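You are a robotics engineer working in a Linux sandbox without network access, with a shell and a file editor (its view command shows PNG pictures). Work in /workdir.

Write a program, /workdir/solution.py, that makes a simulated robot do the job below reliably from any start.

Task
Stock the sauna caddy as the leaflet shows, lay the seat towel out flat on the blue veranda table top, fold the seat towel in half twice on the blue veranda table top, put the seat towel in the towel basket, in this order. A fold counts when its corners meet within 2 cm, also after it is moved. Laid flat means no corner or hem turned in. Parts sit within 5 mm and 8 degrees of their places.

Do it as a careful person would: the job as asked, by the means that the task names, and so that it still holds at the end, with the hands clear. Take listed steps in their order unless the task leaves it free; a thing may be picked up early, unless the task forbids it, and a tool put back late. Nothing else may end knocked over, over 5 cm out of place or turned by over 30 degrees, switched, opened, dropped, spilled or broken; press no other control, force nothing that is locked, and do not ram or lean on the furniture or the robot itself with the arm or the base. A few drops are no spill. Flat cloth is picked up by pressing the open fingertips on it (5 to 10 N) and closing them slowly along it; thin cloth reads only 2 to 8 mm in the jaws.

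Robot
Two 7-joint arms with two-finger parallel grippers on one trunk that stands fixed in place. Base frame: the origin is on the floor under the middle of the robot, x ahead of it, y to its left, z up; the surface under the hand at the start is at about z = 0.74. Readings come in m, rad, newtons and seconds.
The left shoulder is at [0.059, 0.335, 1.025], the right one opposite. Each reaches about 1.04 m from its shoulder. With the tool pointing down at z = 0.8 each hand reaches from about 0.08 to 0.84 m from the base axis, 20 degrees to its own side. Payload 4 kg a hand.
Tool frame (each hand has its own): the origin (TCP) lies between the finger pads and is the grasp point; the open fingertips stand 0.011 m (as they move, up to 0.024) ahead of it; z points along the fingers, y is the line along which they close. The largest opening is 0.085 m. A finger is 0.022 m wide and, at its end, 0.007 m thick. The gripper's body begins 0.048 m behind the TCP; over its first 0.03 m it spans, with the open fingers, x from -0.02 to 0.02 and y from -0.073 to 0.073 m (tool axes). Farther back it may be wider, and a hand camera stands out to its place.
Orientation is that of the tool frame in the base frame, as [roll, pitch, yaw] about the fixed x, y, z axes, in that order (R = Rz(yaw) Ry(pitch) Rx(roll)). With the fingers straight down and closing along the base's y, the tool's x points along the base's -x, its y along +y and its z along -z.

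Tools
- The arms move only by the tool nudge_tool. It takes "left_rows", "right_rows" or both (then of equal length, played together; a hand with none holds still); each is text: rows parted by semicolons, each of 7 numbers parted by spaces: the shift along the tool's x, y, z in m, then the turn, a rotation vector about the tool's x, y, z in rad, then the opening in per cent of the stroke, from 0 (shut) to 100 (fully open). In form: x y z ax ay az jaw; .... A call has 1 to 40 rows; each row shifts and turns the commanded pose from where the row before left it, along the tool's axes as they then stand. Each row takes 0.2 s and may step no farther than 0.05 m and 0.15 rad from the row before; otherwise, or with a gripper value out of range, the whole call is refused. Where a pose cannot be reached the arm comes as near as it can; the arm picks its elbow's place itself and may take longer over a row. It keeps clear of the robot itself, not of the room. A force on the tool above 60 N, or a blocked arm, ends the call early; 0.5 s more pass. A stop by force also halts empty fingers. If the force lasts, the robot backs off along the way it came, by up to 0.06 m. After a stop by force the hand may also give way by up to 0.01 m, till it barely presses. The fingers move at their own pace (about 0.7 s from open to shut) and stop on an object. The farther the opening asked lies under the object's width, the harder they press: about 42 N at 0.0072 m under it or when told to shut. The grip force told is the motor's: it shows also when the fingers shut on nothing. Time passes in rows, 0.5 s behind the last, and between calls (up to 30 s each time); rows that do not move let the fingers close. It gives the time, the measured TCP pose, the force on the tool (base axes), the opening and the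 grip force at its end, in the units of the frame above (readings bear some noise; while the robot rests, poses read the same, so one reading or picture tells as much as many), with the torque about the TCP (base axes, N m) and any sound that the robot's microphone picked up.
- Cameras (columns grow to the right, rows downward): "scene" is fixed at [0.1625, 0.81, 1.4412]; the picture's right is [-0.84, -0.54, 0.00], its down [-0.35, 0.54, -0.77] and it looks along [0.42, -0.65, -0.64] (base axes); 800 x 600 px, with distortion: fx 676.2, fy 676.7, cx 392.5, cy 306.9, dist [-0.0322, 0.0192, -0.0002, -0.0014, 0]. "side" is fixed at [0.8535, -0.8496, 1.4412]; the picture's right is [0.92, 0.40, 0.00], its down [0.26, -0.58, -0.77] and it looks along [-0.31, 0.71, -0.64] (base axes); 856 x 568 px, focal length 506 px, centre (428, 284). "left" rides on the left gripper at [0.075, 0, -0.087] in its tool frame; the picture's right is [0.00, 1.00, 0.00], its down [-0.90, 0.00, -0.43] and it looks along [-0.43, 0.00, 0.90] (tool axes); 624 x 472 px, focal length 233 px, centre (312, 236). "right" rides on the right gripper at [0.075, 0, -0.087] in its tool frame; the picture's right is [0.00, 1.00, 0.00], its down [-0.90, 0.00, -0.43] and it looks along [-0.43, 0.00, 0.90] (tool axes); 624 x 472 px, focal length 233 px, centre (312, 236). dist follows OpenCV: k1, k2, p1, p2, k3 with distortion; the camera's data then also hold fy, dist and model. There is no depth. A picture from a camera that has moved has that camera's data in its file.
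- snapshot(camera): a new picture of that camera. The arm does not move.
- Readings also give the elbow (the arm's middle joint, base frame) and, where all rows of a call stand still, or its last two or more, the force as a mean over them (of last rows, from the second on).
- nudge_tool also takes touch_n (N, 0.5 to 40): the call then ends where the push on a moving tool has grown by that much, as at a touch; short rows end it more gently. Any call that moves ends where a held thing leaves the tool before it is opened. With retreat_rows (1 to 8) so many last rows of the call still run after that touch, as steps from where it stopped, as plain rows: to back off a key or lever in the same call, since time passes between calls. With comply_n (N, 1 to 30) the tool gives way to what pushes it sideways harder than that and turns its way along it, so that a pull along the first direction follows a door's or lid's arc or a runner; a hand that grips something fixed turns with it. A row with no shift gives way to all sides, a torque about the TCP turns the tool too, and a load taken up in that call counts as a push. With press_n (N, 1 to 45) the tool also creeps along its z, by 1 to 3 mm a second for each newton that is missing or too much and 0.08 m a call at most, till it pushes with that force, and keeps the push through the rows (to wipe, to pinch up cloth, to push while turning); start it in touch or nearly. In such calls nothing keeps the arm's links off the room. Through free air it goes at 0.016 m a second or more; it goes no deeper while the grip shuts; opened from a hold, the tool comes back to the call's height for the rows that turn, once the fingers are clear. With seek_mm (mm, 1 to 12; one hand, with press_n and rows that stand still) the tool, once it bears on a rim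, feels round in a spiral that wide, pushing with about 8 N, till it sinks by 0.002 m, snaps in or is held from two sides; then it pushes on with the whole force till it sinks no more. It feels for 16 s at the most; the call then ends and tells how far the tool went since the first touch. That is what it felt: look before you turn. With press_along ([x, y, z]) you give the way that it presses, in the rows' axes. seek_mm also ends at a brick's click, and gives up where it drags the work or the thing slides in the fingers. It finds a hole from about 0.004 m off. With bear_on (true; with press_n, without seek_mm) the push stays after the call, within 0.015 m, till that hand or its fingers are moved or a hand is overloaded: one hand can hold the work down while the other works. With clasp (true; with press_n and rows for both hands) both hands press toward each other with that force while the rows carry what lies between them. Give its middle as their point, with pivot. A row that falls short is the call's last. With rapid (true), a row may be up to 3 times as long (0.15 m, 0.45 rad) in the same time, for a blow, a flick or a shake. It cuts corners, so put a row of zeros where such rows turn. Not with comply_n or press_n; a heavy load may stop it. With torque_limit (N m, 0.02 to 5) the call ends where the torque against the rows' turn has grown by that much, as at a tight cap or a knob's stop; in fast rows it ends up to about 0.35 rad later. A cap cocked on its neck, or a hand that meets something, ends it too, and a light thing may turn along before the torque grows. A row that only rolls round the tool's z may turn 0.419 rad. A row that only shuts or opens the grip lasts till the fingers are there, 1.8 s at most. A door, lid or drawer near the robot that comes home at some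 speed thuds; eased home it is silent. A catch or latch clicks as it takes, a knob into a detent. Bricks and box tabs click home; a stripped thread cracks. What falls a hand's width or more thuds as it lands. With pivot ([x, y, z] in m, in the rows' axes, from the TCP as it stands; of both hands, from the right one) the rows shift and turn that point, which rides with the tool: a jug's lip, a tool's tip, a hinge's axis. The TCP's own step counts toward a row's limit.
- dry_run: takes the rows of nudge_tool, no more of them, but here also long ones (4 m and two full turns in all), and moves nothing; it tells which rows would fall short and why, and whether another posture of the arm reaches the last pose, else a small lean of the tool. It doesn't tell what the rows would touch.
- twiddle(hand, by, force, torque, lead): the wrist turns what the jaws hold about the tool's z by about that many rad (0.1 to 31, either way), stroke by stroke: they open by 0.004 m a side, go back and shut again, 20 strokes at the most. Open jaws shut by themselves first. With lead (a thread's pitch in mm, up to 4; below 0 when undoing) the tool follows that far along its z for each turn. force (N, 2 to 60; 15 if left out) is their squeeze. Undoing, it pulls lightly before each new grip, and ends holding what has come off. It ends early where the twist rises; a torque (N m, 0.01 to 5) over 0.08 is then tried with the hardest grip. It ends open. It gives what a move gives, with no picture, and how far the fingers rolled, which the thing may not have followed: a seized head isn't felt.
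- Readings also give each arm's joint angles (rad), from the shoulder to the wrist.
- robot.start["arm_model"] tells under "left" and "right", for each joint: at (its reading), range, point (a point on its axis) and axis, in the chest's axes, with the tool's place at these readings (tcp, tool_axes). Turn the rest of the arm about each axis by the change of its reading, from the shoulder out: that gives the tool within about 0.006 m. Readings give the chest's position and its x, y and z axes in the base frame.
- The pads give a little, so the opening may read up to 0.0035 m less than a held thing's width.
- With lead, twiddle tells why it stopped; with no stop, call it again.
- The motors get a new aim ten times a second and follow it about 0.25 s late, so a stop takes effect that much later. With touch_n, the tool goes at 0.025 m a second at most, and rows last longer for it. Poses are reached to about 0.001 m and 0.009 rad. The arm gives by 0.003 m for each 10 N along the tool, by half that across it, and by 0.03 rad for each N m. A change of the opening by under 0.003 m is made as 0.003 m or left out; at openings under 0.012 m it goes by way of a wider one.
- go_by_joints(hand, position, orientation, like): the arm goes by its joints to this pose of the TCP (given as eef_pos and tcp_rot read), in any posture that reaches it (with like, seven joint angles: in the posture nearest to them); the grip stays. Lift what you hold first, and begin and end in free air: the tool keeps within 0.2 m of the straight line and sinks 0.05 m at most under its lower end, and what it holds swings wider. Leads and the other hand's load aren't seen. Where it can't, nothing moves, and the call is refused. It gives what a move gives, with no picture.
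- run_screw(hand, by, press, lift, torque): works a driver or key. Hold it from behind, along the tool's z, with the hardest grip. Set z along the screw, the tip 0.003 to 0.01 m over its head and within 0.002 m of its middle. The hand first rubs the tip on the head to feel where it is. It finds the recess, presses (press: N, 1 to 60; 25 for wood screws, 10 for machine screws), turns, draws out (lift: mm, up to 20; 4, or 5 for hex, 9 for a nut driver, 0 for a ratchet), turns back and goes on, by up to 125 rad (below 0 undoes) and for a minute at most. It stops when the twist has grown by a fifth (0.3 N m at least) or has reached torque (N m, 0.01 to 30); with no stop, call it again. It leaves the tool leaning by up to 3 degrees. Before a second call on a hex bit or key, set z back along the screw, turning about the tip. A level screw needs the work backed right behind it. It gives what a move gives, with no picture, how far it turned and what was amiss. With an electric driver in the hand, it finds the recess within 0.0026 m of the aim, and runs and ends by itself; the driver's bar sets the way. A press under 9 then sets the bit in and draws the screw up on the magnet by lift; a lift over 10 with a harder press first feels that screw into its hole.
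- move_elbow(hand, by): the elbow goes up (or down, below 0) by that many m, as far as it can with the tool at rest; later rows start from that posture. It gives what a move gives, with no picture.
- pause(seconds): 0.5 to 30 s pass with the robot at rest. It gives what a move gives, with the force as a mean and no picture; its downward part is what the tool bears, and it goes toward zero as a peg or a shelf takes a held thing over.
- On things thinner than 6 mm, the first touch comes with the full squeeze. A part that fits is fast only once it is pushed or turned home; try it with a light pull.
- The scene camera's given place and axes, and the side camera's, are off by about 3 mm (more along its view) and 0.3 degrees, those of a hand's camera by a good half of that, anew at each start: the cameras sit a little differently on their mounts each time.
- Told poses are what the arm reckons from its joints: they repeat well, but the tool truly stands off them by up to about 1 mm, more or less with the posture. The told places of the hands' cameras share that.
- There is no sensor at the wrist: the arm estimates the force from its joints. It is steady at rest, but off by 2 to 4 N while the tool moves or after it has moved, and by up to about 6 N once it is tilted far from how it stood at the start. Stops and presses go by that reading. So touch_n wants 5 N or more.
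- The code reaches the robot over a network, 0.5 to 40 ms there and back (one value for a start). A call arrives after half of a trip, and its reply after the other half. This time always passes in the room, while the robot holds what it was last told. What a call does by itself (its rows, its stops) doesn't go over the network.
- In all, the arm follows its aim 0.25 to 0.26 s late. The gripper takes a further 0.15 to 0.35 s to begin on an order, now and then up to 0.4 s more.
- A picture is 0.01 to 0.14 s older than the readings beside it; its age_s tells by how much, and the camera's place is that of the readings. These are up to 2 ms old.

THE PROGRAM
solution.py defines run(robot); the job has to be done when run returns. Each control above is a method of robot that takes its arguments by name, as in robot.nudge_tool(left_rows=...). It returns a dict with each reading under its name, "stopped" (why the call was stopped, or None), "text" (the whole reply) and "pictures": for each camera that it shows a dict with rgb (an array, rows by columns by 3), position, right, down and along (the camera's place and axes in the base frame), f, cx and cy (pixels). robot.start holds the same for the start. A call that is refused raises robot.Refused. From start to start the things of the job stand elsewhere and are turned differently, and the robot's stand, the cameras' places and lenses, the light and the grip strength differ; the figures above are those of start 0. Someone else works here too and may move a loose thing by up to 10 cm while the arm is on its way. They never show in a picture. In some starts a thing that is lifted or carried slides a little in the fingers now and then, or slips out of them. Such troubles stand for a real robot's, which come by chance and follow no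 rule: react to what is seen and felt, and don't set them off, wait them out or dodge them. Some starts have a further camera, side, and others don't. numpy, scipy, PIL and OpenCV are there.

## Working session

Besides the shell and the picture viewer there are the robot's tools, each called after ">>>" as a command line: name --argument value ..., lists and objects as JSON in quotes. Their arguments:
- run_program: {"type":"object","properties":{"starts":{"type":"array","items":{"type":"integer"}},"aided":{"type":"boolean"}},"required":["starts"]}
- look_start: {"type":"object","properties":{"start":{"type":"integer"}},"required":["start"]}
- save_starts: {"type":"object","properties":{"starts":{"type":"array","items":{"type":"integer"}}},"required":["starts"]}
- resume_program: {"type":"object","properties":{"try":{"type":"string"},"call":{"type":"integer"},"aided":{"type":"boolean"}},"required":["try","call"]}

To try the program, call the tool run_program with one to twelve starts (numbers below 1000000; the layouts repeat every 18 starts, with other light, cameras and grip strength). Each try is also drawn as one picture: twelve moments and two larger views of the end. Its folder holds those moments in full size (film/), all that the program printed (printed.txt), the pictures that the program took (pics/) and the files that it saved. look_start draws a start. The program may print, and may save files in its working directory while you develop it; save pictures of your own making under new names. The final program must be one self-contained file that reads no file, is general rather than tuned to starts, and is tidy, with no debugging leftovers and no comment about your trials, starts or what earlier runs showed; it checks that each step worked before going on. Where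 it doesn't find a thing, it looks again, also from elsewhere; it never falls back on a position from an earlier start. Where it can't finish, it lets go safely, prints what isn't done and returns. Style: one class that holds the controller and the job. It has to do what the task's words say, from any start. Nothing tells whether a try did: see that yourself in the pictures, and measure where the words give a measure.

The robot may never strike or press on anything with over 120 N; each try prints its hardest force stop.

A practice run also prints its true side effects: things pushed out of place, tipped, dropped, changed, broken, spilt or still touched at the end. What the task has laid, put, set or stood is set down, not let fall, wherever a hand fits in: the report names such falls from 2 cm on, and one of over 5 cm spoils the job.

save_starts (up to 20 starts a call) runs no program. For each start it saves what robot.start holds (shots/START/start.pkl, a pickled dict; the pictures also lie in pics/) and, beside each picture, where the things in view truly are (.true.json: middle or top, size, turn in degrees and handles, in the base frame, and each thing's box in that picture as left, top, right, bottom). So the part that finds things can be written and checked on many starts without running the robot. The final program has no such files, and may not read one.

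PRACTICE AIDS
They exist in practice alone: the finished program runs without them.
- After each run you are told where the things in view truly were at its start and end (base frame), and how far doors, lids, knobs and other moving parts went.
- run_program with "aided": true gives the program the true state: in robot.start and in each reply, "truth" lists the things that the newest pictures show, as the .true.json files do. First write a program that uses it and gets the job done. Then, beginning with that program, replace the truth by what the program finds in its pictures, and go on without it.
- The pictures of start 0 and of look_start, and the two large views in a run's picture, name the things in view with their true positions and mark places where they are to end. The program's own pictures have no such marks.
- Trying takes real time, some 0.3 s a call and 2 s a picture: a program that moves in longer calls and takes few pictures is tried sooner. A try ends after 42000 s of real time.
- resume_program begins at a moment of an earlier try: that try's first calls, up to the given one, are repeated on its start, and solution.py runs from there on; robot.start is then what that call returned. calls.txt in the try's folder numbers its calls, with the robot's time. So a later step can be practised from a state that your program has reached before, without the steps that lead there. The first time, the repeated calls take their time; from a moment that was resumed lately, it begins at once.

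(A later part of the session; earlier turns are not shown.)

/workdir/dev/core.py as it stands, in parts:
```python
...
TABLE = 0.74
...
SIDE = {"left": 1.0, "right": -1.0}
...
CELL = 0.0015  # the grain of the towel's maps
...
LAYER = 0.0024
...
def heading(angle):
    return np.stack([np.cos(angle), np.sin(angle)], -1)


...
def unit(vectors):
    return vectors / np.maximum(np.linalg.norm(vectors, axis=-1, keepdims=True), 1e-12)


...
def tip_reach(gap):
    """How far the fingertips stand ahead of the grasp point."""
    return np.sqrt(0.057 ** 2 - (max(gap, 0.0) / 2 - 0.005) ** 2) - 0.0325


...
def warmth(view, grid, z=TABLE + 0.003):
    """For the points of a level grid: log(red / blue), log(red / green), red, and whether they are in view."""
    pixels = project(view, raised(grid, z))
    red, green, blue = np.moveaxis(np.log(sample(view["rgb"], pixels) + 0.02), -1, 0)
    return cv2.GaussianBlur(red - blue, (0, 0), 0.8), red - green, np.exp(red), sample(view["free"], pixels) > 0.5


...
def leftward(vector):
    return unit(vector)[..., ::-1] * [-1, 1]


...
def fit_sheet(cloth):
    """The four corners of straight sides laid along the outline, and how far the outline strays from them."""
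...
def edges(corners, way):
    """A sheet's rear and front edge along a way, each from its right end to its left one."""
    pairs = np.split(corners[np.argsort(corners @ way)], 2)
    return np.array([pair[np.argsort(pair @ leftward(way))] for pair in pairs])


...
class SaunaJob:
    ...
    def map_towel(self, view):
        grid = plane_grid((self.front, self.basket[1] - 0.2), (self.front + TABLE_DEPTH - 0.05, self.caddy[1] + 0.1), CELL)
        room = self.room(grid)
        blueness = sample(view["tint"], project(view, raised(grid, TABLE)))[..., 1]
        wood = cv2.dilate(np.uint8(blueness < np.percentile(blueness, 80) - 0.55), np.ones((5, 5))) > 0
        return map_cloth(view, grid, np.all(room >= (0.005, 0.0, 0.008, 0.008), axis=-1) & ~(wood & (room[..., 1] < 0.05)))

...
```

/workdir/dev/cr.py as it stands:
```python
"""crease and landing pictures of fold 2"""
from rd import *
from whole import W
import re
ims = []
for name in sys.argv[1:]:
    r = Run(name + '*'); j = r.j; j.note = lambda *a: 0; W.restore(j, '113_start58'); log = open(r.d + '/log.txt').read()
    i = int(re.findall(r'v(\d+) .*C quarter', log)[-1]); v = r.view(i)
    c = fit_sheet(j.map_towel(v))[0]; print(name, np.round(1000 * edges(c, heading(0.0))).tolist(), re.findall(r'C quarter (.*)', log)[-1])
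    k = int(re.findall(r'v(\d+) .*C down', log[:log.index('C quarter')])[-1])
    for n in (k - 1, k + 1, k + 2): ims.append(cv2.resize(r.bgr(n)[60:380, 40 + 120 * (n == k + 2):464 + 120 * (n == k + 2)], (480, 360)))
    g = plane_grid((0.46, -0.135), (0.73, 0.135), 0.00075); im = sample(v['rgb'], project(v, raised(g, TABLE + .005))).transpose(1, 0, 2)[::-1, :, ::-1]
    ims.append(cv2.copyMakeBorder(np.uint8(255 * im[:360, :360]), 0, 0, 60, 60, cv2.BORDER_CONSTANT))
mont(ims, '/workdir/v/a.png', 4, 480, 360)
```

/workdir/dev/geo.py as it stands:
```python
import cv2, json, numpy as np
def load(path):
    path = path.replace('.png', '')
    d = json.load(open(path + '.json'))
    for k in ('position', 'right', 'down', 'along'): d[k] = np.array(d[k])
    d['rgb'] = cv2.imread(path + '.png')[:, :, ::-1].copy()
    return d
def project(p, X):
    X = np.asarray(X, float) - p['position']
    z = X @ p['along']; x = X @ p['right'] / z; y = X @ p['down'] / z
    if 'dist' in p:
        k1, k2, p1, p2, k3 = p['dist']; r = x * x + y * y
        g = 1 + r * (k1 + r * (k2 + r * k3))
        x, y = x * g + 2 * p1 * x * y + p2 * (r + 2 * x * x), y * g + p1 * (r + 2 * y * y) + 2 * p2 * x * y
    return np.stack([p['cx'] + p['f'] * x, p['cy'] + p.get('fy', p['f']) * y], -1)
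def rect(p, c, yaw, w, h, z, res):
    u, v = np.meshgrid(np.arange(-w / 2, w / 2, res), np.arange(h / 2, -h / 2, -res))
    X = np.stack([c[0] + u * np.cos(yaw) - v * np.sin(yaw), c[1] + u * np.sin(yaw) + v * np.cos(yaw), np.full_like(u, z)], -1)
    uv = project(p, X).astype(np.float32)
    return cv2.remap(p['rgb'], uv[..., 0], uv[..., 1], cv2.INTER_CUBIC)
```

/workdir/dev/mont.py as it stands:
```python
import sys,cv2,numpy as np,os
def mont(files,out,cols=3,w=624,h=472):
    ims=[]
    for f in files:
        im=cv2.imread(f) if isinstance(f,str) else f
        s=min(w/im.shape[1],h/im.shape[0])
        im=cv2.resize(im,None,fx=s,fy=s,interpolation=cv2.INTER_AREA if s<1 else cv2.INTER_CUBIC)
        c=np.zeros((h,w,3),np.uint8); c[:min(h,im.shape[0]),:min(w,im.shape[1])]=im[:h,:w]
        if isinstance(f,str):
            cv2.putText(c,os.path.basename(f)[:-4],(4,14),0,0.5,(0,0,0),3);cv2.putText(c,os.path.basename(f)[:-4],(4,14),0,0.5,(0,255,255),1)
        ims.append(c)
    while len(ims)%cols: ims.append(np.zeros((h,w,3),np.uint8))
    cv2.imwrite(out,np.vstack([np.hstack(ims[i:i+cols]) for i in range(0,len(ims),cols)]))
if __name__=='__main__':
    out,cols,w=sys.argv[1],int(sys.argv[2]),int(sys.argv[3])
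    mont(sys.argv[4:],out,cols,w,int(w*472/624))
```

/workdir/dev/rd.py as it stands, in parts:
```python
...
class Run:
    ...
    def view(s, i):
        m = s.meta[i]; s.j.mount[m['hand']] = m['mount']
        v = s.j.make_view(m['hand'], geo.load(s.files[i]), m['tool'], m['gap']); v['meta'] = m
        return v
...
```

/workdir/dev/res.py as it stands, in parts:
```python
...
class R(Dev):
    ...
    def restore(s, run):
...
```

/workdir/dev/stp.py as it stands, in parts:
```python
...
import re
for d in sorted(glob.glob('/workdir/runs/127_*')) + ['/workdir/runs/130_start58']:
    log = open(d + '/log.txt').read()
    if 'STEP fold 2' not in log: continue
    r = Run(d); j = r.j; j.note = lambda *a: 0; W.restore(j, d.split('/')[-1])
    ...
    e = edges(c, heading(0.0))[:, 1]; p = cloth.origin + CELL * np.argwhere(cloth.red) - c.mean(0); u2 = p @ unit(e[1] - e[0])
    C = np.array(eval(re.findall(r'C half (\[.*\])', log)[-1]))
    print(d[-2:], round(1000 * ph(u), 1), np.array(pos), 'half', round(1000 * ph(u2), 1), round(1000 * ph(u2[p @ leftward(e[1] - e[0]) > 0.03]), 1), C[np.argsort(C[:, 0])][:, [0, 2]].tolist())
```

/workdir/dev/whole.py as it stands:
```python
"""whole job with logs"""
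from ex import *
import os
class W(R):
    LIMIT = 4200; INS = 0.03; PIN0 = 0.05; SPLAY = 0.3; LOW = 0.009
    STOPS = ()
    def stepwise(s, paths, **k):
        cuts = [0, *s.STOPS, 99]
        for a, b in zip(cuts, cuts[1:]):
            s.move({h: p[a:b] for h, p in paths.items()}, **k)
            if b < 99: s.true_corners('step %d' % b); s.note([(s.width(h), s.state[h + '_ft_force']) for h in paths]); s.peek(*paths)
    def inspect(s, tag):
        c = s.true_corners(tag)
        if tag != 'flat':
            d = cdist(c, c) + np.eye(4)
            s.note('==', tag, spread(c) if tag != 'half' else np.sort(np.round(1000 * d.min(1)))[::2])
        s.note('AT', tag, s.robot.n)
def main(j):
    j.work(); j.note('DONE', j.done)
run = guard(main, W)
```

```bash
cd /workdir/dev && python3 stp.py; python3 fs.py 127 1 x; python3 fs.py 127 2 x; cat res.py; cat rd.py; sed -n 120,200p devjob.py
```

```text
72 6.0 [-198.5 -131.3  -62.1    5.8   75.1  142.8  210.1] half 2.7 3.1 [[384, 0], [385, 4], [812, 0], [816, 2]]
73 -3.9 [-208.3 -140.3  -73.4   -4.1   63.5  133.3  202.2] half -7.1 -6.4 [[341, 0], [344, 1], [765, 9], [766, 0]]
75 5.1 [-201.7 -133.4  -63.3    4.7   74.4  142.7  212. ] half 2.8 1.8 [[283, 0], [292, 0], [714, 0], [722, 0]]
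77 6.4 [-198.5 -130.7  -61.2    6.2   75.   142.9  211.1] half 2.5 3.4 [[336, 5], [342, 0], [758, 0], [766, 9]]
78 5.4 [-198.4 -131.8  -63.1    4.4   73.8  142.2  210.7] half 2.9 3.3 [[237, 5], [239, 6], [668, 0], [671, 2]]
80 6.1 [-197.2 -130.4  -61.9    4.9   74.4  142.9  210.5] half 3.6 3.4 [[282, 1], [287, 0], [713, 10], [715, 10]]
81 6.7 [-199.4 -131.5  -61.8    6.    75.9  144.6  213.4] half 3.9 2.7 [[332, 1], [335, 0], [759, 14], [765, 0]]
84 5.1 [-197.3 -130.7  -63.1    3.6   73.   141.2  209.1] half 1.6 1.4 [[240, 0], [240, 11], [664, 9], [665, 15]]
87 4.7 [-201.6 -133.4  -63.4    4.5   74.   142.3  210.5] half 2.5 3.2 [[389, 1], [389, 3], [813, 10], [813, 17]]
88 6.6 [-198.6 -131.2  -61.5    6.2   75.7  143.8  211.7] half 0.6 -0.1 [[233, 2], [238, 0], [659, 2], [665, 0]]
58 6.9 [-198.6 -130.8  -61.     6.6   76.3  144.6  211.8] half 1.3 0.6 [[280, 2], [286, 0], [709, 5], [712, 0]]
72 375 -2 lean 1.0 w ['[19,19]'] near-aim [[0,-6],[-2,2]] over [15,17] z [-4,-3] far-aim [[-2,1],[3,0]] drag [[0,0],[0,0]] lipz [33,34] swingdrag [[11,-1],[1,1]] downz [31,28] ERR [[0,1,4],[4,-5,2]]
    > far: swing [[1,0],[0,0]] land [[7,-2],[1,1]] rel [[3,1],[0,0]] near: down-end [[9,22],[5,-30]] rel [[23,-1],[23,6]]
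73 325 0 lean 1.0 w ['[21,105]'] near-aim [[8,-15],[3,0]] over [5,10] z [17,0] far-aim [[4,-2],[0,-3]] drag [[-2,0],[0,0]] lipz [27,38] swingdrag [[0,-5],[7,-3]] downz [25,36] ERR [[3,-3,2],[11,1,10]]
    > far: swing [[-4,-1],[0,0]] land [[0,-1],[7,1]] rel [[4,-3],[0,-4]] near: down-end [[5,19],[11,-30]] rel [[19,-12],[31,8]]
75 275 -1 lean 1.0 w ['[17,23]'] near-aim [[0,-2],[2,2]] over [14,12] z [0,3] far-aim [[3,0],[5,2]] drag [[-6,-4],[-19,-7]] lipz [32,17] swingdrag [[-6,3],[2,2]] downz [18,20] ERR [[10,9,0],[39,11,0]]
    > far: swing [[-5,0],[0,0]] land [[-3,-1],[-1,-1]] rel [[2,4],[3,3]] near: down-end [[5,26],[3,-25]] rel [[16,3],[46,13]]
77 325 0 lean 1.0 w ['[20,20]'] near-aim [[0,-5],[0,0]] over [13,13] z [5,-7] far-aim [[-1,2],[3,6]] drag [[0,0],[-1,-1]] lipz [19,35] swingdrag [[-2,-4],[10,-2]] downz [15,30] ERR [[20,-6,-5],[-1,-9,9]]
    > far: swing [[-1,-2],[3,0]] land [[0,1],[0,0]] rel [[-1,-3],[7,-2]] near: down-end [[7,27],[8,-23]] rel [[34,-16],[21,-2]]
78 225 1 lean 1.0 w ['[21,21]'] near-aim [[4,-3],[2,0]] over [8,10] z [2,0] far-aim [[3,2],[5,-1]] drag [[-1,-1],[-2,-1]] lipz [37,37] swingdrag [[7,-1],[1,1]] downz [27,29] ERR [[-2,0,1],[4,-3,2]]
    > far: swing [[2,-1],[0,0]] land [[1,0],[0,1]] rel [[4,0],[1,0]] near: down-end [[10,21],[14,-25]] rel [[17,-1],[16,1]]
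80 275 -1 lean 1.0 w ['[17,21]'] near-aim [[0,-11],[-2,2]] over [14,16] z [15,-1] far-aim [[2,0],[-5,4]] drag [[-8,1],[-6,1]] lipz [31,34] swingdrag [[-2,-2],[20,-5]] downz [24,30] ERR [[11,5,1],[3,1,2]]
    > far: swing [[0,-2],[5,-1]] land [[-1,0],[6,-3]] rel [[-1,0],[9,-1]] near: down-end [[9,26],[14,-24]] rel [[14,-3],[20,6]]
81 325 -3 lean 0.75 w ['[20,20]'] near-aim [[0,-3],[2,7]] over [16,14] z [4,-3] far-aim [[-2,0],[2,2]] drag [[-1,0],[-1,0]] lipz [36,38] swingdrag [[9,-5],[11,-3]] downz [37,39] ERR [[5,4,1],[0,6,14]]
    > far: swing [[-1,-2],[6,-1]] land [[7,-3],[2,-1]] rel [[3,0],[3,-1]] near: down-end [[13,23],[9,-14]] rel [[21,-4],[21,-2]]
84 225 -2 lean 0.0 w ['[20,23]'] near-aim [[11,-16],[3,-1]] over [4,12] z [20,0] far-aim [[7,-7],[-3,-8]] drag [[-1,-6],[-20,-4]] lipz [2,18] swingdrag [[-5,-2],[16,1]] downz [1,17] ERR [[-20,-30,10],[-6,5,24]]
    > far: swing [[-6,-2],[0,0]] land [[1,0],[9,1]] rel [[0,0],[7,0]] near: down-end [[0,-21],[-12,-18]] rel [[-2,0],[24,-12]]
84 225 -2 lean 0.0 w ['[16,16]'] near-aim [[8,-3],[1,0]] over [7,14] z [6,-3] far-aim [[0,-5],[-5,2]] drag [[0,1],[0,0]] lipz [27,30] swingdrag [[8,-1],[7,-3]] downz [18,28] ERR [[-10,-1,11],[0,-1,7]]
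    > far: swing [[4,0],[0,3]] land [[2,1],[1,-4]] rel [[2,-2],[6,-2]] near: down-end [[-8,26],[-14,-20]] rel [[26,-6],[39,-7]]
87 375 1 lean 1.0 w ['[19,19]'] near-aim [[-1,-2],[1,2]] over [13,11] z [0,0] far-aim [[13,1],[-8,6]] drag [[-2,1],[-1,1]] lipz [40,29] swingdrag [[4,1],[5,-3]] downz [37,31] ERR [[1,0,2],[10,-1,6]]
    > far: swing [[0,0],[0,0]] land [[1,-1],[0,0]] rel [[3,2],[5,-3]] near: down-end [[2,20],[-1,-25]] rel [[28,4],[35,8]]
88 225 -2 lean 1.0 w ['[16,19]'] near-aim [[1,-4],[2,5]] over [14,13] z [0,-3] far-aim [[4,-2],[3,-6]] drag [[0,0],[-1,0]] lipz [33,36] swingdrag [[0,1],[3,0]] downz [23,30] ERR [[1,5,2],[1,4,4]]
    > far: swing [[0,0],[1,0]] land [[0,0],[1,0]] rel [[0,1],[1,0]] near: down-end [[9,22],[12,-20]] rel [[18,-3],[15,3]]
72 375 -2 lean 1.0 w ['[35,51]'] near-aim [[-3,-2],[-3,-1]] over [20,20] z [-1,2] far-aim [[3,-8],[-2,-13]] drag [[-9,1],[-7,1]] lipz [30,44] swingdrag [[4,0],[4,0]] downz [32,48] ERR [[8,10,6],[30,6,8]]
    > far: swing [[0,0],[0,0]] land [[0,0],[0,0]] rel [[4,0],[4,0]] near: down-end [[-1,19],[-1,16]] rel [[42,-2],[64,-2]]
73 325 0 lean 1.0 w ['[27,120]'] near-aim [[2,-5],[6,-1]] over [13,9] z [-3,-1] far-aim [[3,-4],[5,-15]] drag [[-2,0],[-3,1]] lipz [30,33] swingdrag [[1,-1],[0,0]] downz [31,33] ERR [[1,-12,12],[3,-10,14]]
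    > far: swing [[-1,1],[0,0]] land [[-3,0],[-3,1]] rel [[5,-2],[3,-1]] near: down-end [[1,16],[3,18]] rel [[38,-19],[38,-19]]
75 275 -1 lean 1.0 w ['[23,23]'] near-aim [[5,-18],[-4,-7]] over [11,20] z [0,-1] far-aim [[-1,5],[8,-34]] drag [[0,0],[0,0]] lipz [21,34] swingdrag [[2,1],[1,-2]] downz [30,40] ERR [[-21,-14,4],[-7,-1,6]]
    > far: swing [[0,0],[0,0]] land [[1,0],[1,-1]] rel [[1,1],[0,-1]] near: down-end [[2,-2],[7,6]] rel [[18,-9],[27,-4]]
77 325 0 lean 1.0 w ['[20,124]'] near-aim [[-4,-28],[2,2]] over [19,13] z [-1,0] far-aim [[4,-15],[-4,-14]] drag [[-2,0],[-2,0]] lipz [29,38] swingdrag [[1,1],[0,0]] downz [42,38] ERR [[2,-15,12],[0,21,2]]
    > far: swing [[0,0],[0,0]] land [[0,0],[0,0]] rel [[1,1],[0,0]] near: down-end [[-9,-10],[5,26]] rel [[45,-1],[29,-1]]
78 225 1 lean 0.75 w ['[29,29]'] near-aim [[0,0],[1,-3]] over [14,13] z [5,6] far-aim [[4,1],[1,-3]] drag [[-4,-3],[-4,-3]] lipz [31,31] swingdrag [[-2,-1],[-2,0]] downz [33,33] ERR [[-6,6,3],[-2,6,1]]
    > far: swing [[0,0],[0,0]] land [[-2,-1],[-2,0]] rel [[0,0],[0,0]] near: down-end [[9,20],[9,18]] rel [[18,-1],[21,1]]
80 275 -1 lean 0.0 w ['[23,23]'] near-aim [[2,-11],[-4,-1]] over [14,20] z [-1,-1] far-aim [[0,-1],[2,-4]] drag [[-3,-1],[-3,0]] lipz [30,39] swingdrag [[6,-3],[7,-2]] downz [36,44] ERR [[-4,-14,1],[8,-6,4]]
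    > far: swing [[1,0],[1,-1]] land [[-2,-2],[-2,-1]] rel [[7,-1],[8,0]] near: down-end [[0,4],[1,12]] rel [[37,-5],[47,-6]]
81 325 -3 lean 1.0 w ['[24,27]'] near-aim [[2,-4],[-2,1]] over [16,20] z [-2,-1] far-aim [[-2,-4],[4,-4]] drag [[-2,0],[-1,0]] lipz [28,37] swingdrag [[5,1],[3,0]] downz [29,37] ERR [[-4,-12,2],[6,-14,1]]
    > far: swing [[0,0],[0,0]] land [[0,0],[0,0]] rel [[5,1],[3,0]] near: down-end [[2,17],[5,18]] rel [[34,-15],[40,-17]]
84 225 -2 lean 1.0 w ['[29,29]'] near-aim [[31,-25],[2,-4]] over [-14,15] z [10,0] far-aim [[4,-39],[8,-18]] drag [[-8,2],[-7,2]] lipz [12,29] swingdrag [[1,0],[0,1]] downz [22,30] ERR [[-27,6,4],[-15,37,-2]]
    > far: swing [[0,1],[0,0]] land [[0,-2],[0,0]] rel [[1,1],[0,1]] near: down-end [[1,-9],[10,18]] rel [[7,7],[10,11]]
84 225 -2 lean 0.75 w ['[29,23]'] near-aim [[3,-1],[3,-10]] over [14,14] z [-1,9] far-aim [[3,-12],[2,-12]] drag [[-5,-2],[-5,-2]] lipz [30,30] swingdrag [[4,0],[4,-2]] downz [33,34] ERR [[-8,3,8],[-6,-1,2]]
    > far: swing [[0,0],[0,0]] land [[-1,-2],[-1,-2]] rel [[5,2],[5,0]] near: down-end [[9,19],[9,8]] rel [[21,-13],[23,-6]]
87 375 1 lean 0.0 w ['[24,65]'] near-aim [[-3,-2],[-4,-3]] over [17,18] z [0,2] far-aim [[-6,-1],[-5,-14]] drag [[-5,0],[-6,0]] lipz [30,44] swingdrag [[1,0],[4,2]] downz [33,48] ERR [[2,8,12],[20,2,2]]
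    > far: swing [[0,0],[0,0]] land [[-2,-1],[0,0]] rel [[3,1],[4,2]] near: down-end [[-5,16],[-6,12]] rel [[35,3],[54,0]]
88 225 -2 lean 0.0 w ['[35,81]'] near-aim [[0,-2],[-5,-2]] over [17,22] z [0,1] far-aim [[4,-9],[-1,-4]] drag [[-17,6],[-17,6]] lipz [20,29] swingdrag [[0,2],[0,2]] downz [23,32] ERR [[14,-12,18],[38,-10,10]]
    > far: swing [[0,0],[-1,0]] land [[0,1],[0,1]] rel [[0,1],[1,1]] near: down-end [[-2,6],[-2,10]] rel [[37,2],[60,0]]
"""set a job up for a resumed try"""
from devjob import *
import re
class R(Dev):
    DEPTH=0.002; INSET=0.012; GAP=0.04; ROUNDS=6; FOLD_GAP=0.04
    def restore(s, run):
        log = open(f'/workdir/runs/{run}/log.txt').read(); f = lambda t: np.array(t.split(), float)
        m = re.findall(r'calibrated \[(.*?)\] \S+ \[(.*?)\]', log)[-1]
        s.caddy = f(m[0]); s.mount['left'] = f(m[1]) / 1000
        s.leaflet = f(re.findall(r'leaflet \[(.*?)\]', log)[-1]); s.basket = f(re.findall(r'basket \[(.*?)\]', log)[-1])
        s.front = float(re.findall(r'front ([\d.]+)', log)[-1]); s.site = f(re.findall(r'site \[(.*?)\]', log)[-1])
        s.stocked = list(PARTS)
        s.note('calibrated', s.caddy, 1, s.mount['left'] * 1000); s.note('leaflet', s.leaflet); s.note('front', s.front, 'basket', s.basket); s.note('site', s.site); s.note('STOCKED')
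        for h in SIDE:
            s.goal[h] = s.goal[h]._replace(yaw=s.wrist_yaw(h, s.goal[h], s.goal[h].yaw)[0])
    def truth(s):
        return (s.things('seat towel') or [None])[0]
    def tell(s, tag):
        t = s.truth()
        if t: s.note('T', tag, 'open', t['lies_open'], 'top', t['top_z'], t['own_corners'])
    def true_corners(s, tag=None):
        s.robot.snapshot(camera='scene')
        c = np.array(s.truth()['own_corners'])
        if tag: s.note('C', tag, np.round((c - (0, 0, 0.741)) * 1000).astype(int).tolist(), s.truth()['top_z'])
        return c
    def peek(s, *hands):
        for h in hands: s.look(h)
    def side(s, place, way=(0.0, 1.0), hand='right', lean=0.55, lift=0.05):
        way = np.array(way); old = s.goal[hand]
        yaw = s.wrist_yaw(hand, place, bearing(way))[0]
        s.go(hand, s.leaning(hand, place, 0.13, yaw, STROKE), s.leaning(hand, place, lift, yaw, STROKE, lean * way), rest=2); s.look(hand)
        s.go(hand, s.leaning(hand, place, 0.13, yaw, STROKE))
    def scene(s):
        s.robot.snapshot(camera='scene')
def guard(fn, cls=R):
    def run(robot):
        j = cls(robot)
        try: fn(j)
        except Exception: j.note(traceback.format_exc())
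        finally: j.save()
    return run
"""reading runs"""
import sys, glob, pickle, os
sys.path.insert(0, '/workdir/dev')
from core import *
import geo
from mont import mont
np.set_printoptions(suppress=True, linewidth=200, precision=4)
class _R: pass
def job(cls=SaunaJob):
    r = _R(); r.start = pickle.load(open('/workdir/shots/0/start.pkl', 'rb')); return cls(r)
class Run:
    def __init__(s, d, cls=SaunaJob):
        s.d = d if os.path.isdir(d) else glob.glob('/workdir/runs/' + d)[0]
        s.meta = pickle.load(open(s.d + '/views.pkl', 'rb'))
        s.files = [f for f in sorted(glob.glob(s.d + '/pics/*.png'), key=lambda f: int(os.path.basename(f).split('_')[0])) if not os.path.basename(f).startswith('000') and ('left' in f[-10:] or 'right' in f[-10:])]
        s.files = s.files[len(s.files) - len(s.meta):]
        s.j = job(cls)
    def view(s, i):
        m = s.meta[i]; s.j.mount[m['hand']] = m['mount']
        v = s.j.make_view(m['hand'], geo.load(s.files[i]), m['tool'], m['gap']); v['meta'] = m
        return v
    def bgr(s, i):
        im = cv2.imread(s.files[i]); cv2.putText(im, f'v{i}', (4, 460), 0, 0.8, (0, 255, 255), 2); return im
if __name__ == '__main__':
    r = Run(sys.argv[1]); cols = int(sys.argv[2]); w = int(sys.argv[3]); idx = []
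    for a in sys.argv[4:]:
        idx += list(range(int(a.split(':')[0]), min(len(r.meta), int(a.split(':')[1])))) if ':' in a else [int(a)]
    mont([r.bgr(i) for i in idx], '/workdir/v/a.png', cols, w, int(w * 472 / 624))
```

```bash
cd /workdir/dev && python3 cr.py 130 133 134
```

```text
130 [[[475.0, -87.0], [479.0, 80.0]], [[702.0, -93.0], [684.0, 73.0]]] [[680, 82, 8], [675, 73, 4], [679, 69, 0], [674, 75, 11]] 0.762
133 [[[487.0, -87.0], [482.0, 81.0]], [[702.0, -82.0], [697.0, 84.0]]] [[704, 72, 1], [685, 84, 4], [689, 80, 2], [685, 80, 13]] 0.769
134 [[[486.0, -86.0], [484.0, 83.0]], [[701.0, -82.0], [708.0, 83.0]]] [[709, 80, 0], [685, 83, 4], [689, 79, 0], [696, 78, 7]] 0.76
```

View /workdir/v/a.png

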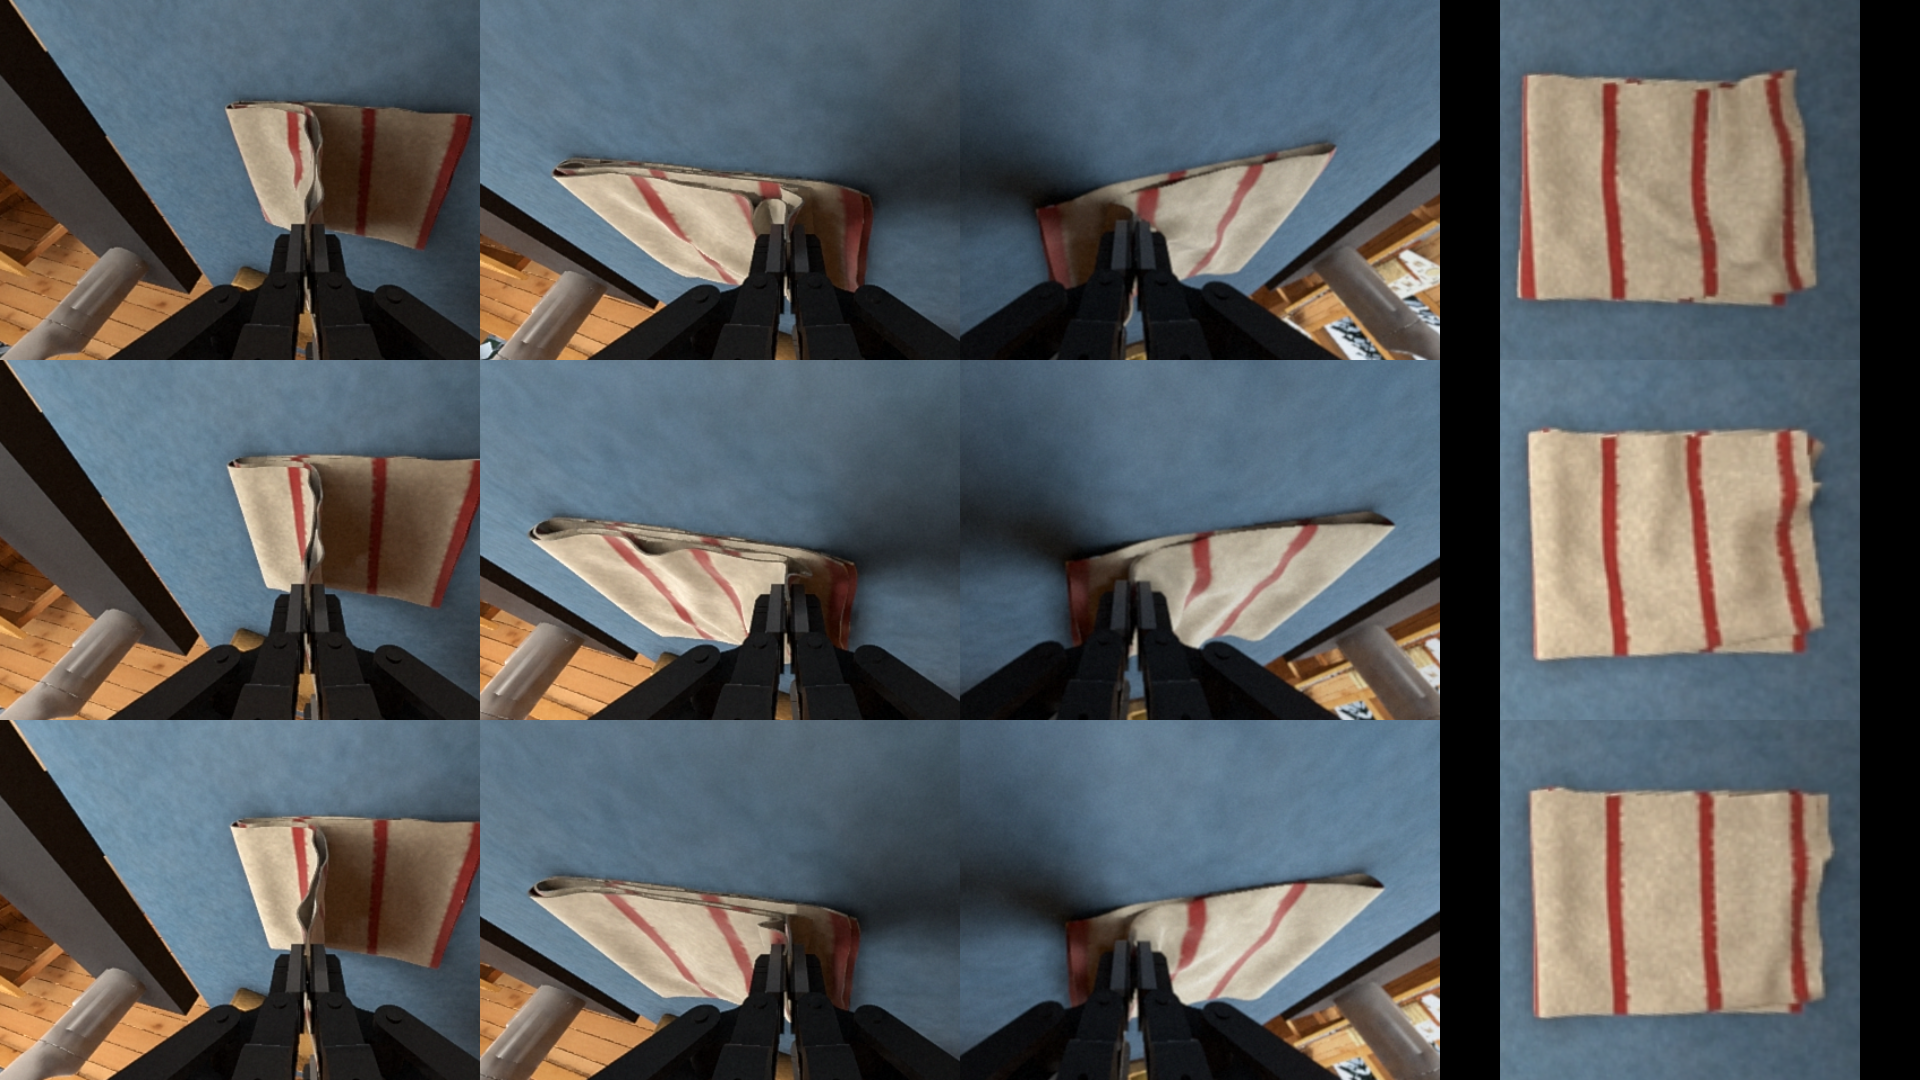

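```bash
cd /workdir/dev && cat > cz.py <<'EOF'
"""lip estimates from the crease at 'over'"""
from rd import *
import re
def sight_edge(view, place, outward, z, reach=0.05, lo=-0.015, hi=0.015):
    across = np.arange(-reach, reach + 1e-4, 0.001)
    warm, _, _, shown = warmth(view, place + across[:, None] * outward + np.arange(lo, hi, 0.002)[:, None, None] * leftward(outward), z)
    table = np.percentile(warm[shown], 5)
    cloth = np.cumprod(warm > table + 0.5 * max(np.percentile(warm[:, :8], 30) - table, 0.4), axis=1)
    return place + (across[0] + 0.001 * np.median(cloth.sum(1) - 0.5)) * outward
which = sys.argv[1]; rows = []
for d in sorted(sum((glob.glob(f'/workdir/runs/{n}_*') for n in sys.argv[2:]), [])):
    log = open(d + '/log.txt').read(); r = Run(d)
    for part in log.split('STEP ')[1:]:
        if not part.startswith('fold ' + which) or 'C down' not in part: continue
        C = lambda tag: np.array(eval(re.findall(r'C ' + tag + r' (\[\[.*?\]\])', part)[-1]))
        p, o, f = C('pulled'), C('over'), C('half' if which == '1' else 'quarter')
        i = np.argsort(p[:, 0]); near, far = i[:2], i[2:]
        near = near[np.argsort(-p[near, 1])]; far = far[np.argsort(-p[far, 1])]
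        k = int(re.findall(r'v(\d+) .*C over', part)[-1]); L = 0.33 if which == '1' else 0.43; n = int(which)
        for h, hand in enumerate(SIDE):
            v = r.view(k + 1 + h); assert v['hand'] == hand
            tip = v['tool'][0] + tip_reach(0) * v['tool'][1][:, 2]
            fx = (o[far[h], 0] if n == 1 else o[far, 0].mean()) / 1000
            y = tip[1] - SIDE[hand] * 0.01
            e = sight_edge(v, np.array([fx, y]), heading(0.0), TABLE + n * LAYER, 0.025)
            c = sight_edge(v, np.array([fx - L / 2, y]), heading(np.pi), TABLE + 0.004 * n, 0.04)
            lip = L - (e[0] - c[0]) - np.hypot(tip[0] - c[0], tip[2] - TABLE)
            true = np.array([(tip - (q / 1000 + (0, 0, .741))) @ v['tool'][1][:, 2] for q in (o[near[[h]]] if n == 1 else o[near])])
            v2 = r.view(k + 3 + h); tip2 = v2['tool'][0] + tip_reach(0) * v2['tool'][1][:, 2]
            final = f[near[[h]] if n == 1 else near, 0]
            print(d[-11:], hand[0], 'edge err', round(1000 * (e[0] - fx)), 'B', round(1000 * (e[0] - c[0])), 'tip', np.round(1000 * np.array([tip[0] - c[0], tip[2] - TABLE])), 'lip', round(1000 * lip), 'true', np.round(1000 * true), 'final-tip', np.round(final - 1000 * tip2[0]), 'w', v['meta']['gap'], 'ERR', final - (f[far[h], 0] if n == 1 else f[far, 0].mean()))
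EOF
python3 cz.py 1 127 130; python3 cz.py 2 127 130 133 134
```

```text
127_start72 l edge err 1 B 163 tip [118.  67.] lip 31 true [23.] final-tip [30.] w 0.0016 ERR [0]
127_start72 r edge err 0 B 171 tip [123.  68.] lip 19 true [24.] final-tip [29.] w 0.0016 ERR [4]
127_start73 l edge err 0 B 164 tip [120.  67.] lip 29 true [18.] final-tip [26.] w 0.0017 ERR [3]
127_start73 r edge err 1 B 167 tip [119.  68.] lip 26 true [31.] final-tip [39.] w 0.0105 ERR [11]
127_start75 l edge err 1 B 166 tip [128.  66.] lip 20 true [12.] final-tip [22.] w 0.0017 ERR [10]
127_start75 r edge err 2 B 154 tip [120.  65.] lip 40 true [10.] final-tip [48.] w 0.0023 ERR [39]
127_start77 l edge err 1 B 148 tip [103.  66.] lip 60 true [9.] final-tip [39.] w 0.002 ERR [20]
127_start77 r edge err 6 B 164 tip [108.  68.] lip 38 true [25.] final-tip [32.] w 0.002 ERR [-1]
127_start78 l edge err -1 B 165 tip [117.  68.] lip 30 true [20.] final-tip [28.] w 0.0021 ERR [-2]
127_start78 r edge err -2 B 162 tip [114.  68.] lip 35 true [25.] final-tip [29.] w 0.0021 ERR [4]
127_start80 l edge err 0 B 164 tip [125.  68.] lip 24 true [19.] final-tip [24.] w 0.0017 ERR [11]
127_start80 r edge err 5 B 167 tip [122.  69.] lip 23 true [24.] final-tip [34.] w 0.0021 ERR [3]
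127_start81 l edge err 1 B 165 tip [121.  68.] lip 26 true [26.] final-tip [31.] w 0.002 ERR [5]
127_start81 r edge err 1 B 163 tip [111.  68.] lip 37 true [29.] final-tip [33.] w 0.002 ERR [0]
127_start84 l edge err -1 B 166 tip [122.  63.] lip 27 true [-16.] final-tip [2.] w 0.002 ERR [-20]
127_start84 r edge err 8 B 150 tip [118.  64.] lip 46 true [7.] final-tip [9.] w 0.0023 ERR [-6]
127_start84 l edge err -1 B 167 tip [118.  64.] lip 29 true [8.] final-tip [18.] w 0.0016 ERR [-10]
127_start84 r edge err 4 B 164 tip [117.  63.] lip 33 true [20.] final-tip [24.] w 0.0016 ERR [0]
127_start87 l edge err 0 B 162 tip [107.  65.] lip 43 true [30.] final-tip [37.] w 0.0019 ERR [1]
127_start87 r edge err 7 B 167 tip [121.  66.] lip 25 true [21.] final-tip [28.] w 0.0017 ERR [10]
127_start88 l edge err 0 B 166 tip [115.  67.] lip 31 true [16.] final-tip [26.] w 0.0016 ERR [1]
127_start88 r edge err 0 B 163 tip [114.  68.] lip 35 true [23.] final-tip [27.] w 0.0016 ERR [1]
130_start58 l edge err 1 B 167 tip [ 89. 102.] lip 28 true [8.] final-tip [19.] w 0.0016 ERR [-3]
130_start58 r edge err 0 B 164 tip [ 82. 102.] lip 35 true [23.] final-tip [30.] w 0.0016 ERR [3]
127_start72 l edge err 3 B 209 tip [143.  85.] lip 55 true [33. 20.] final-tip [63. 41.] w 0.0035 ERR [30.5  8.5]
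127_start72 r edge err 4 B 206 tip [140.  85.] lip 60 true [-30. -46.] final-tip [63. 41.] w 0.0051 ERR [30.5  8.5]
127_start73 l edge err 1 B 217 tip [148.  84.] lip 43 true [24. 20.] final-tip [43. 41.] w 0.0027 ERR [3. 1.]
127_start73 r edge err 3 B 219 tip [146.  85.] lip 42 true [-37. -39.] final-tip [42. 40.] w 0.0115 ERR [3. 1.]
127_start75 l edge err 3 B 232 tip [156.  85.] lip 20 true [23. 10.] final-tip [34. 20.] w 0.0023 ERR [ -7. -21.]
127_start75 r edge err 3 B 235 tip [160.  87.] lip 13 true [-24. -32.] final-tip [35. 21.] w 0.0023 ERR [ -7. -21.]
127_start77 l edge err 7 B 225 tip [151.  84.] lip 32 true [29. 12.] final-tip [34. 36.] w 0.002 ERR [-0.5  1.5]
127_start77 r edge err 1 B 219 tip [152.  83.] lip 38 true [-33. -26.] final-tip [34. 36.] w 0.0124 ERR [-0.5  1.5]
127_start78 l edge err 0 B 221 tip [153.  86.] lip 33 true [22. 22.] final-tip [27. 30.] w 0.0029 ERR [-5.5 -2.5]
127_start78 r edge err 0 B 220 tip [153.  86.] lip 35 true [-25. -24.] final-tip [27. 30.] w 0.0029 ERR [-5.5 -2.5]
127_start80 l edge err 3 B 219 tip [148.  83.] lip 41 true [28. 19.] final-tip [47. 36.] w 0.0023 ERR [ 7.5 -3.5]
127_start80 r edge err 5 B 220 tip [148.  81.] lip 41 true [ 3. -4.] final-tip [49. 38.] w 0.0023 ERR [ 7.5 -3.5]
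127_start81 l edge err 4 B 228 tip [156.  84.] lip 25 true [27. 18.] final-tip [46. 37.] w 0.0027 ERR [ 5.5 -3.5]
127_start81 r edge err 2 B 217 tip [147.  85.] lip 44 true [-36. -44.] final-tip [45. 36.] w 0.0024 ERR [ 5.5 -3.5]
127_start84 l edge err 1 B 231 tip [163.  86.] lip 14 true [20.  0.] final-tip [20.  8.] w 0.0029 ERR [-15. -27.]
127_start84 r edge err 3 B 239 tip [169.  87.] lip 1 true [-33. -36.] final-tip [21.  9.] w 0.0029 ERR [-15. -27.]
127_start84 l edge err 1 B 225 tip [157.  84.] lip 27 true [22. 20.] final-tip [31. 33.] w 0.0029 ERR [-7.5 -5.5]
127_start84 r edge err 2 B 221 tip [153.  85.] lip 34 true [-24. -20.] final-tip [31. 33.] w 0.0023 ERR [-7.5 -5.5]
127_start87 l edge err 5 B 211 tip [150.  81.] lip 49 true [21. 35.] final-tip [31. 49.] w 0.0024 ERR [ 2.5 20.5]
127_start87 r edge err 6 B 209 tip [145.  82.] lip 54 true [-9.  7.] final-tip [30. 48.] w 0.0065 ERR [ 2.5 20.5]
127_start88 l edge err 3 B 207 tip [153.  81.] lip 50 true [18.  9.] final-tip [59. 36.] w 0.0035 ERR [37.5 14.5]
127_start88 r edge err 3 B 199 tip [144.  81.] lip 66 true [ -7. -14.] final-tip [58. 35.] w 0.0076 ERR [37.5 14.5]
130_start58 l edge err 3 B 211 tip [121. 133.] lip 39 true [31. 20.] final-tip [40. 34.] w 0.0023 ERR [ 3. -3.]
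130_start58 r edge err -2 B 203 tip [118. 134.] lip 49 true [-24. -30.] final-tip [47. 41.] w 0.0029 ERR [ 3. -3.]
133_start58 l edge err 3 B 213 tip [115. 131.] lip 43 true [28. 18.] final-tip [45. 26.] w 0.0023 ERR [17. -2.]
133_start58 r edge err 3 B 213 tip [114. 132.] lip 43 true [-27. -32.] final-tip [45. 26.] w 0.0031 ERR [17. -2.]
134_start58 l edge err 4 B 214 tip [114. 134.] lip 41 true [16. 26.] final-tip [38. 51.] w 0.0023 ERR [ 9. 22.]
134_start58 r edge err 2 B 209 tip [110. 134.] lip 48 true [-33. -27.] final-tip [38. 51.] w 0.0031 ERR [ 9. 22.]
```

```bash
cd /workdir/dev && cat > stp2.py <<'EOF'
from rd import *
from whole import W
import re
for d in sorted(glob.glob('/workdir/runs/127_*')) + ['/workdir/runs/130_start58']:
    log = open(d + '/log.txt').read()
    if 'STEP fold 2' not in log: continue
    r = Run(d); j = r.j; j.note = lambda *a: 0; W.restore(j, d.split('/')[-1])
    i = int(re.findall(r'v(\d+) .*STEP turn', log)[-1]); cloth = j.map_towel(r.view(i)); c = fit_sheet(cloth)[0]
    e = edges(c, heading(0.0)).mean(0); u = (cloth.origin + CELL * np.argwhere(cloth.red) - c.mean(0)) @ unit(e[0] - e[1])
    ph = lambda u: np.angle(np.exp(2j * np.pi * u / .0684).sum()) * .0684 / (2 * np.pi)
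    C = np.array(eval(re.findall(r'C half (\[.*\])', log)[-2]))
    print(d[-2:], round(1000 * ph(u), 1), C[np.argsort(C[:, 1])][:, [1, 2]].tolist(), np.round(1000 * edges(c, heading(0.0))[:, :, 1]).tolist())
EOF
python3 stp2.py
```

```text
72 5.8 [[-217, 2], [-212, 0], [215, 0], [216, 4]] [[-216.0, 224.0], [-215.0, 220.0]]
73 -4.4 [[-284, 0], [-283, 10], [139, 2], [142, 0]] [[-294.0, 144.0], [-284.0, 146.0]]
75 6.2 [[-126, 0], [-115, 0], [307, 0], [316, 0]] [[-128.0, 305.0], [-118.0, 318.0]]
77 6.2 [[-182, 9], [-173, 0], [244, 0], [250, 5]] [[-180.0, 259.0], [-185.0, 247.0]]
78 6.1 [[-182, 2], [-179, 0], [250, 6], [250, 7]] [[-183.0, 256.0], [-181.0, 253.0]]
80 5.0 [[-209, 9], [-208, 11], [216, 0], [221, 1]] [[-220.0, 222.0], [-214.0, 215.0]]
81 6.1 [[-158, 0], [-152, 14], [272, 0], [276, 1]] [[-163.0, 277.0], [-158.0, 277.0]]
84 5.7 [[-173, 15], [-172, 8], [253, 11], [254, 0]] [[-177.0, 261.0], [-173.0, 261.0]]
87 6.8 [[-222, 15], [-221, 9], [206, 1], [206, 3]] [[-227.0, 211.0], [-229.0, 211.0]]
88 5.9 [[-206, 2], [-202, 6], [224, 0], [229, 2]] [[-207.0, 230.0], [-205.0, 232.0]]
58 3.9 [[-142, 0], [-140, 6], [283, 0], [289, 1]] [[-146.0, 289.0], [-146.0, 283.0]]
```

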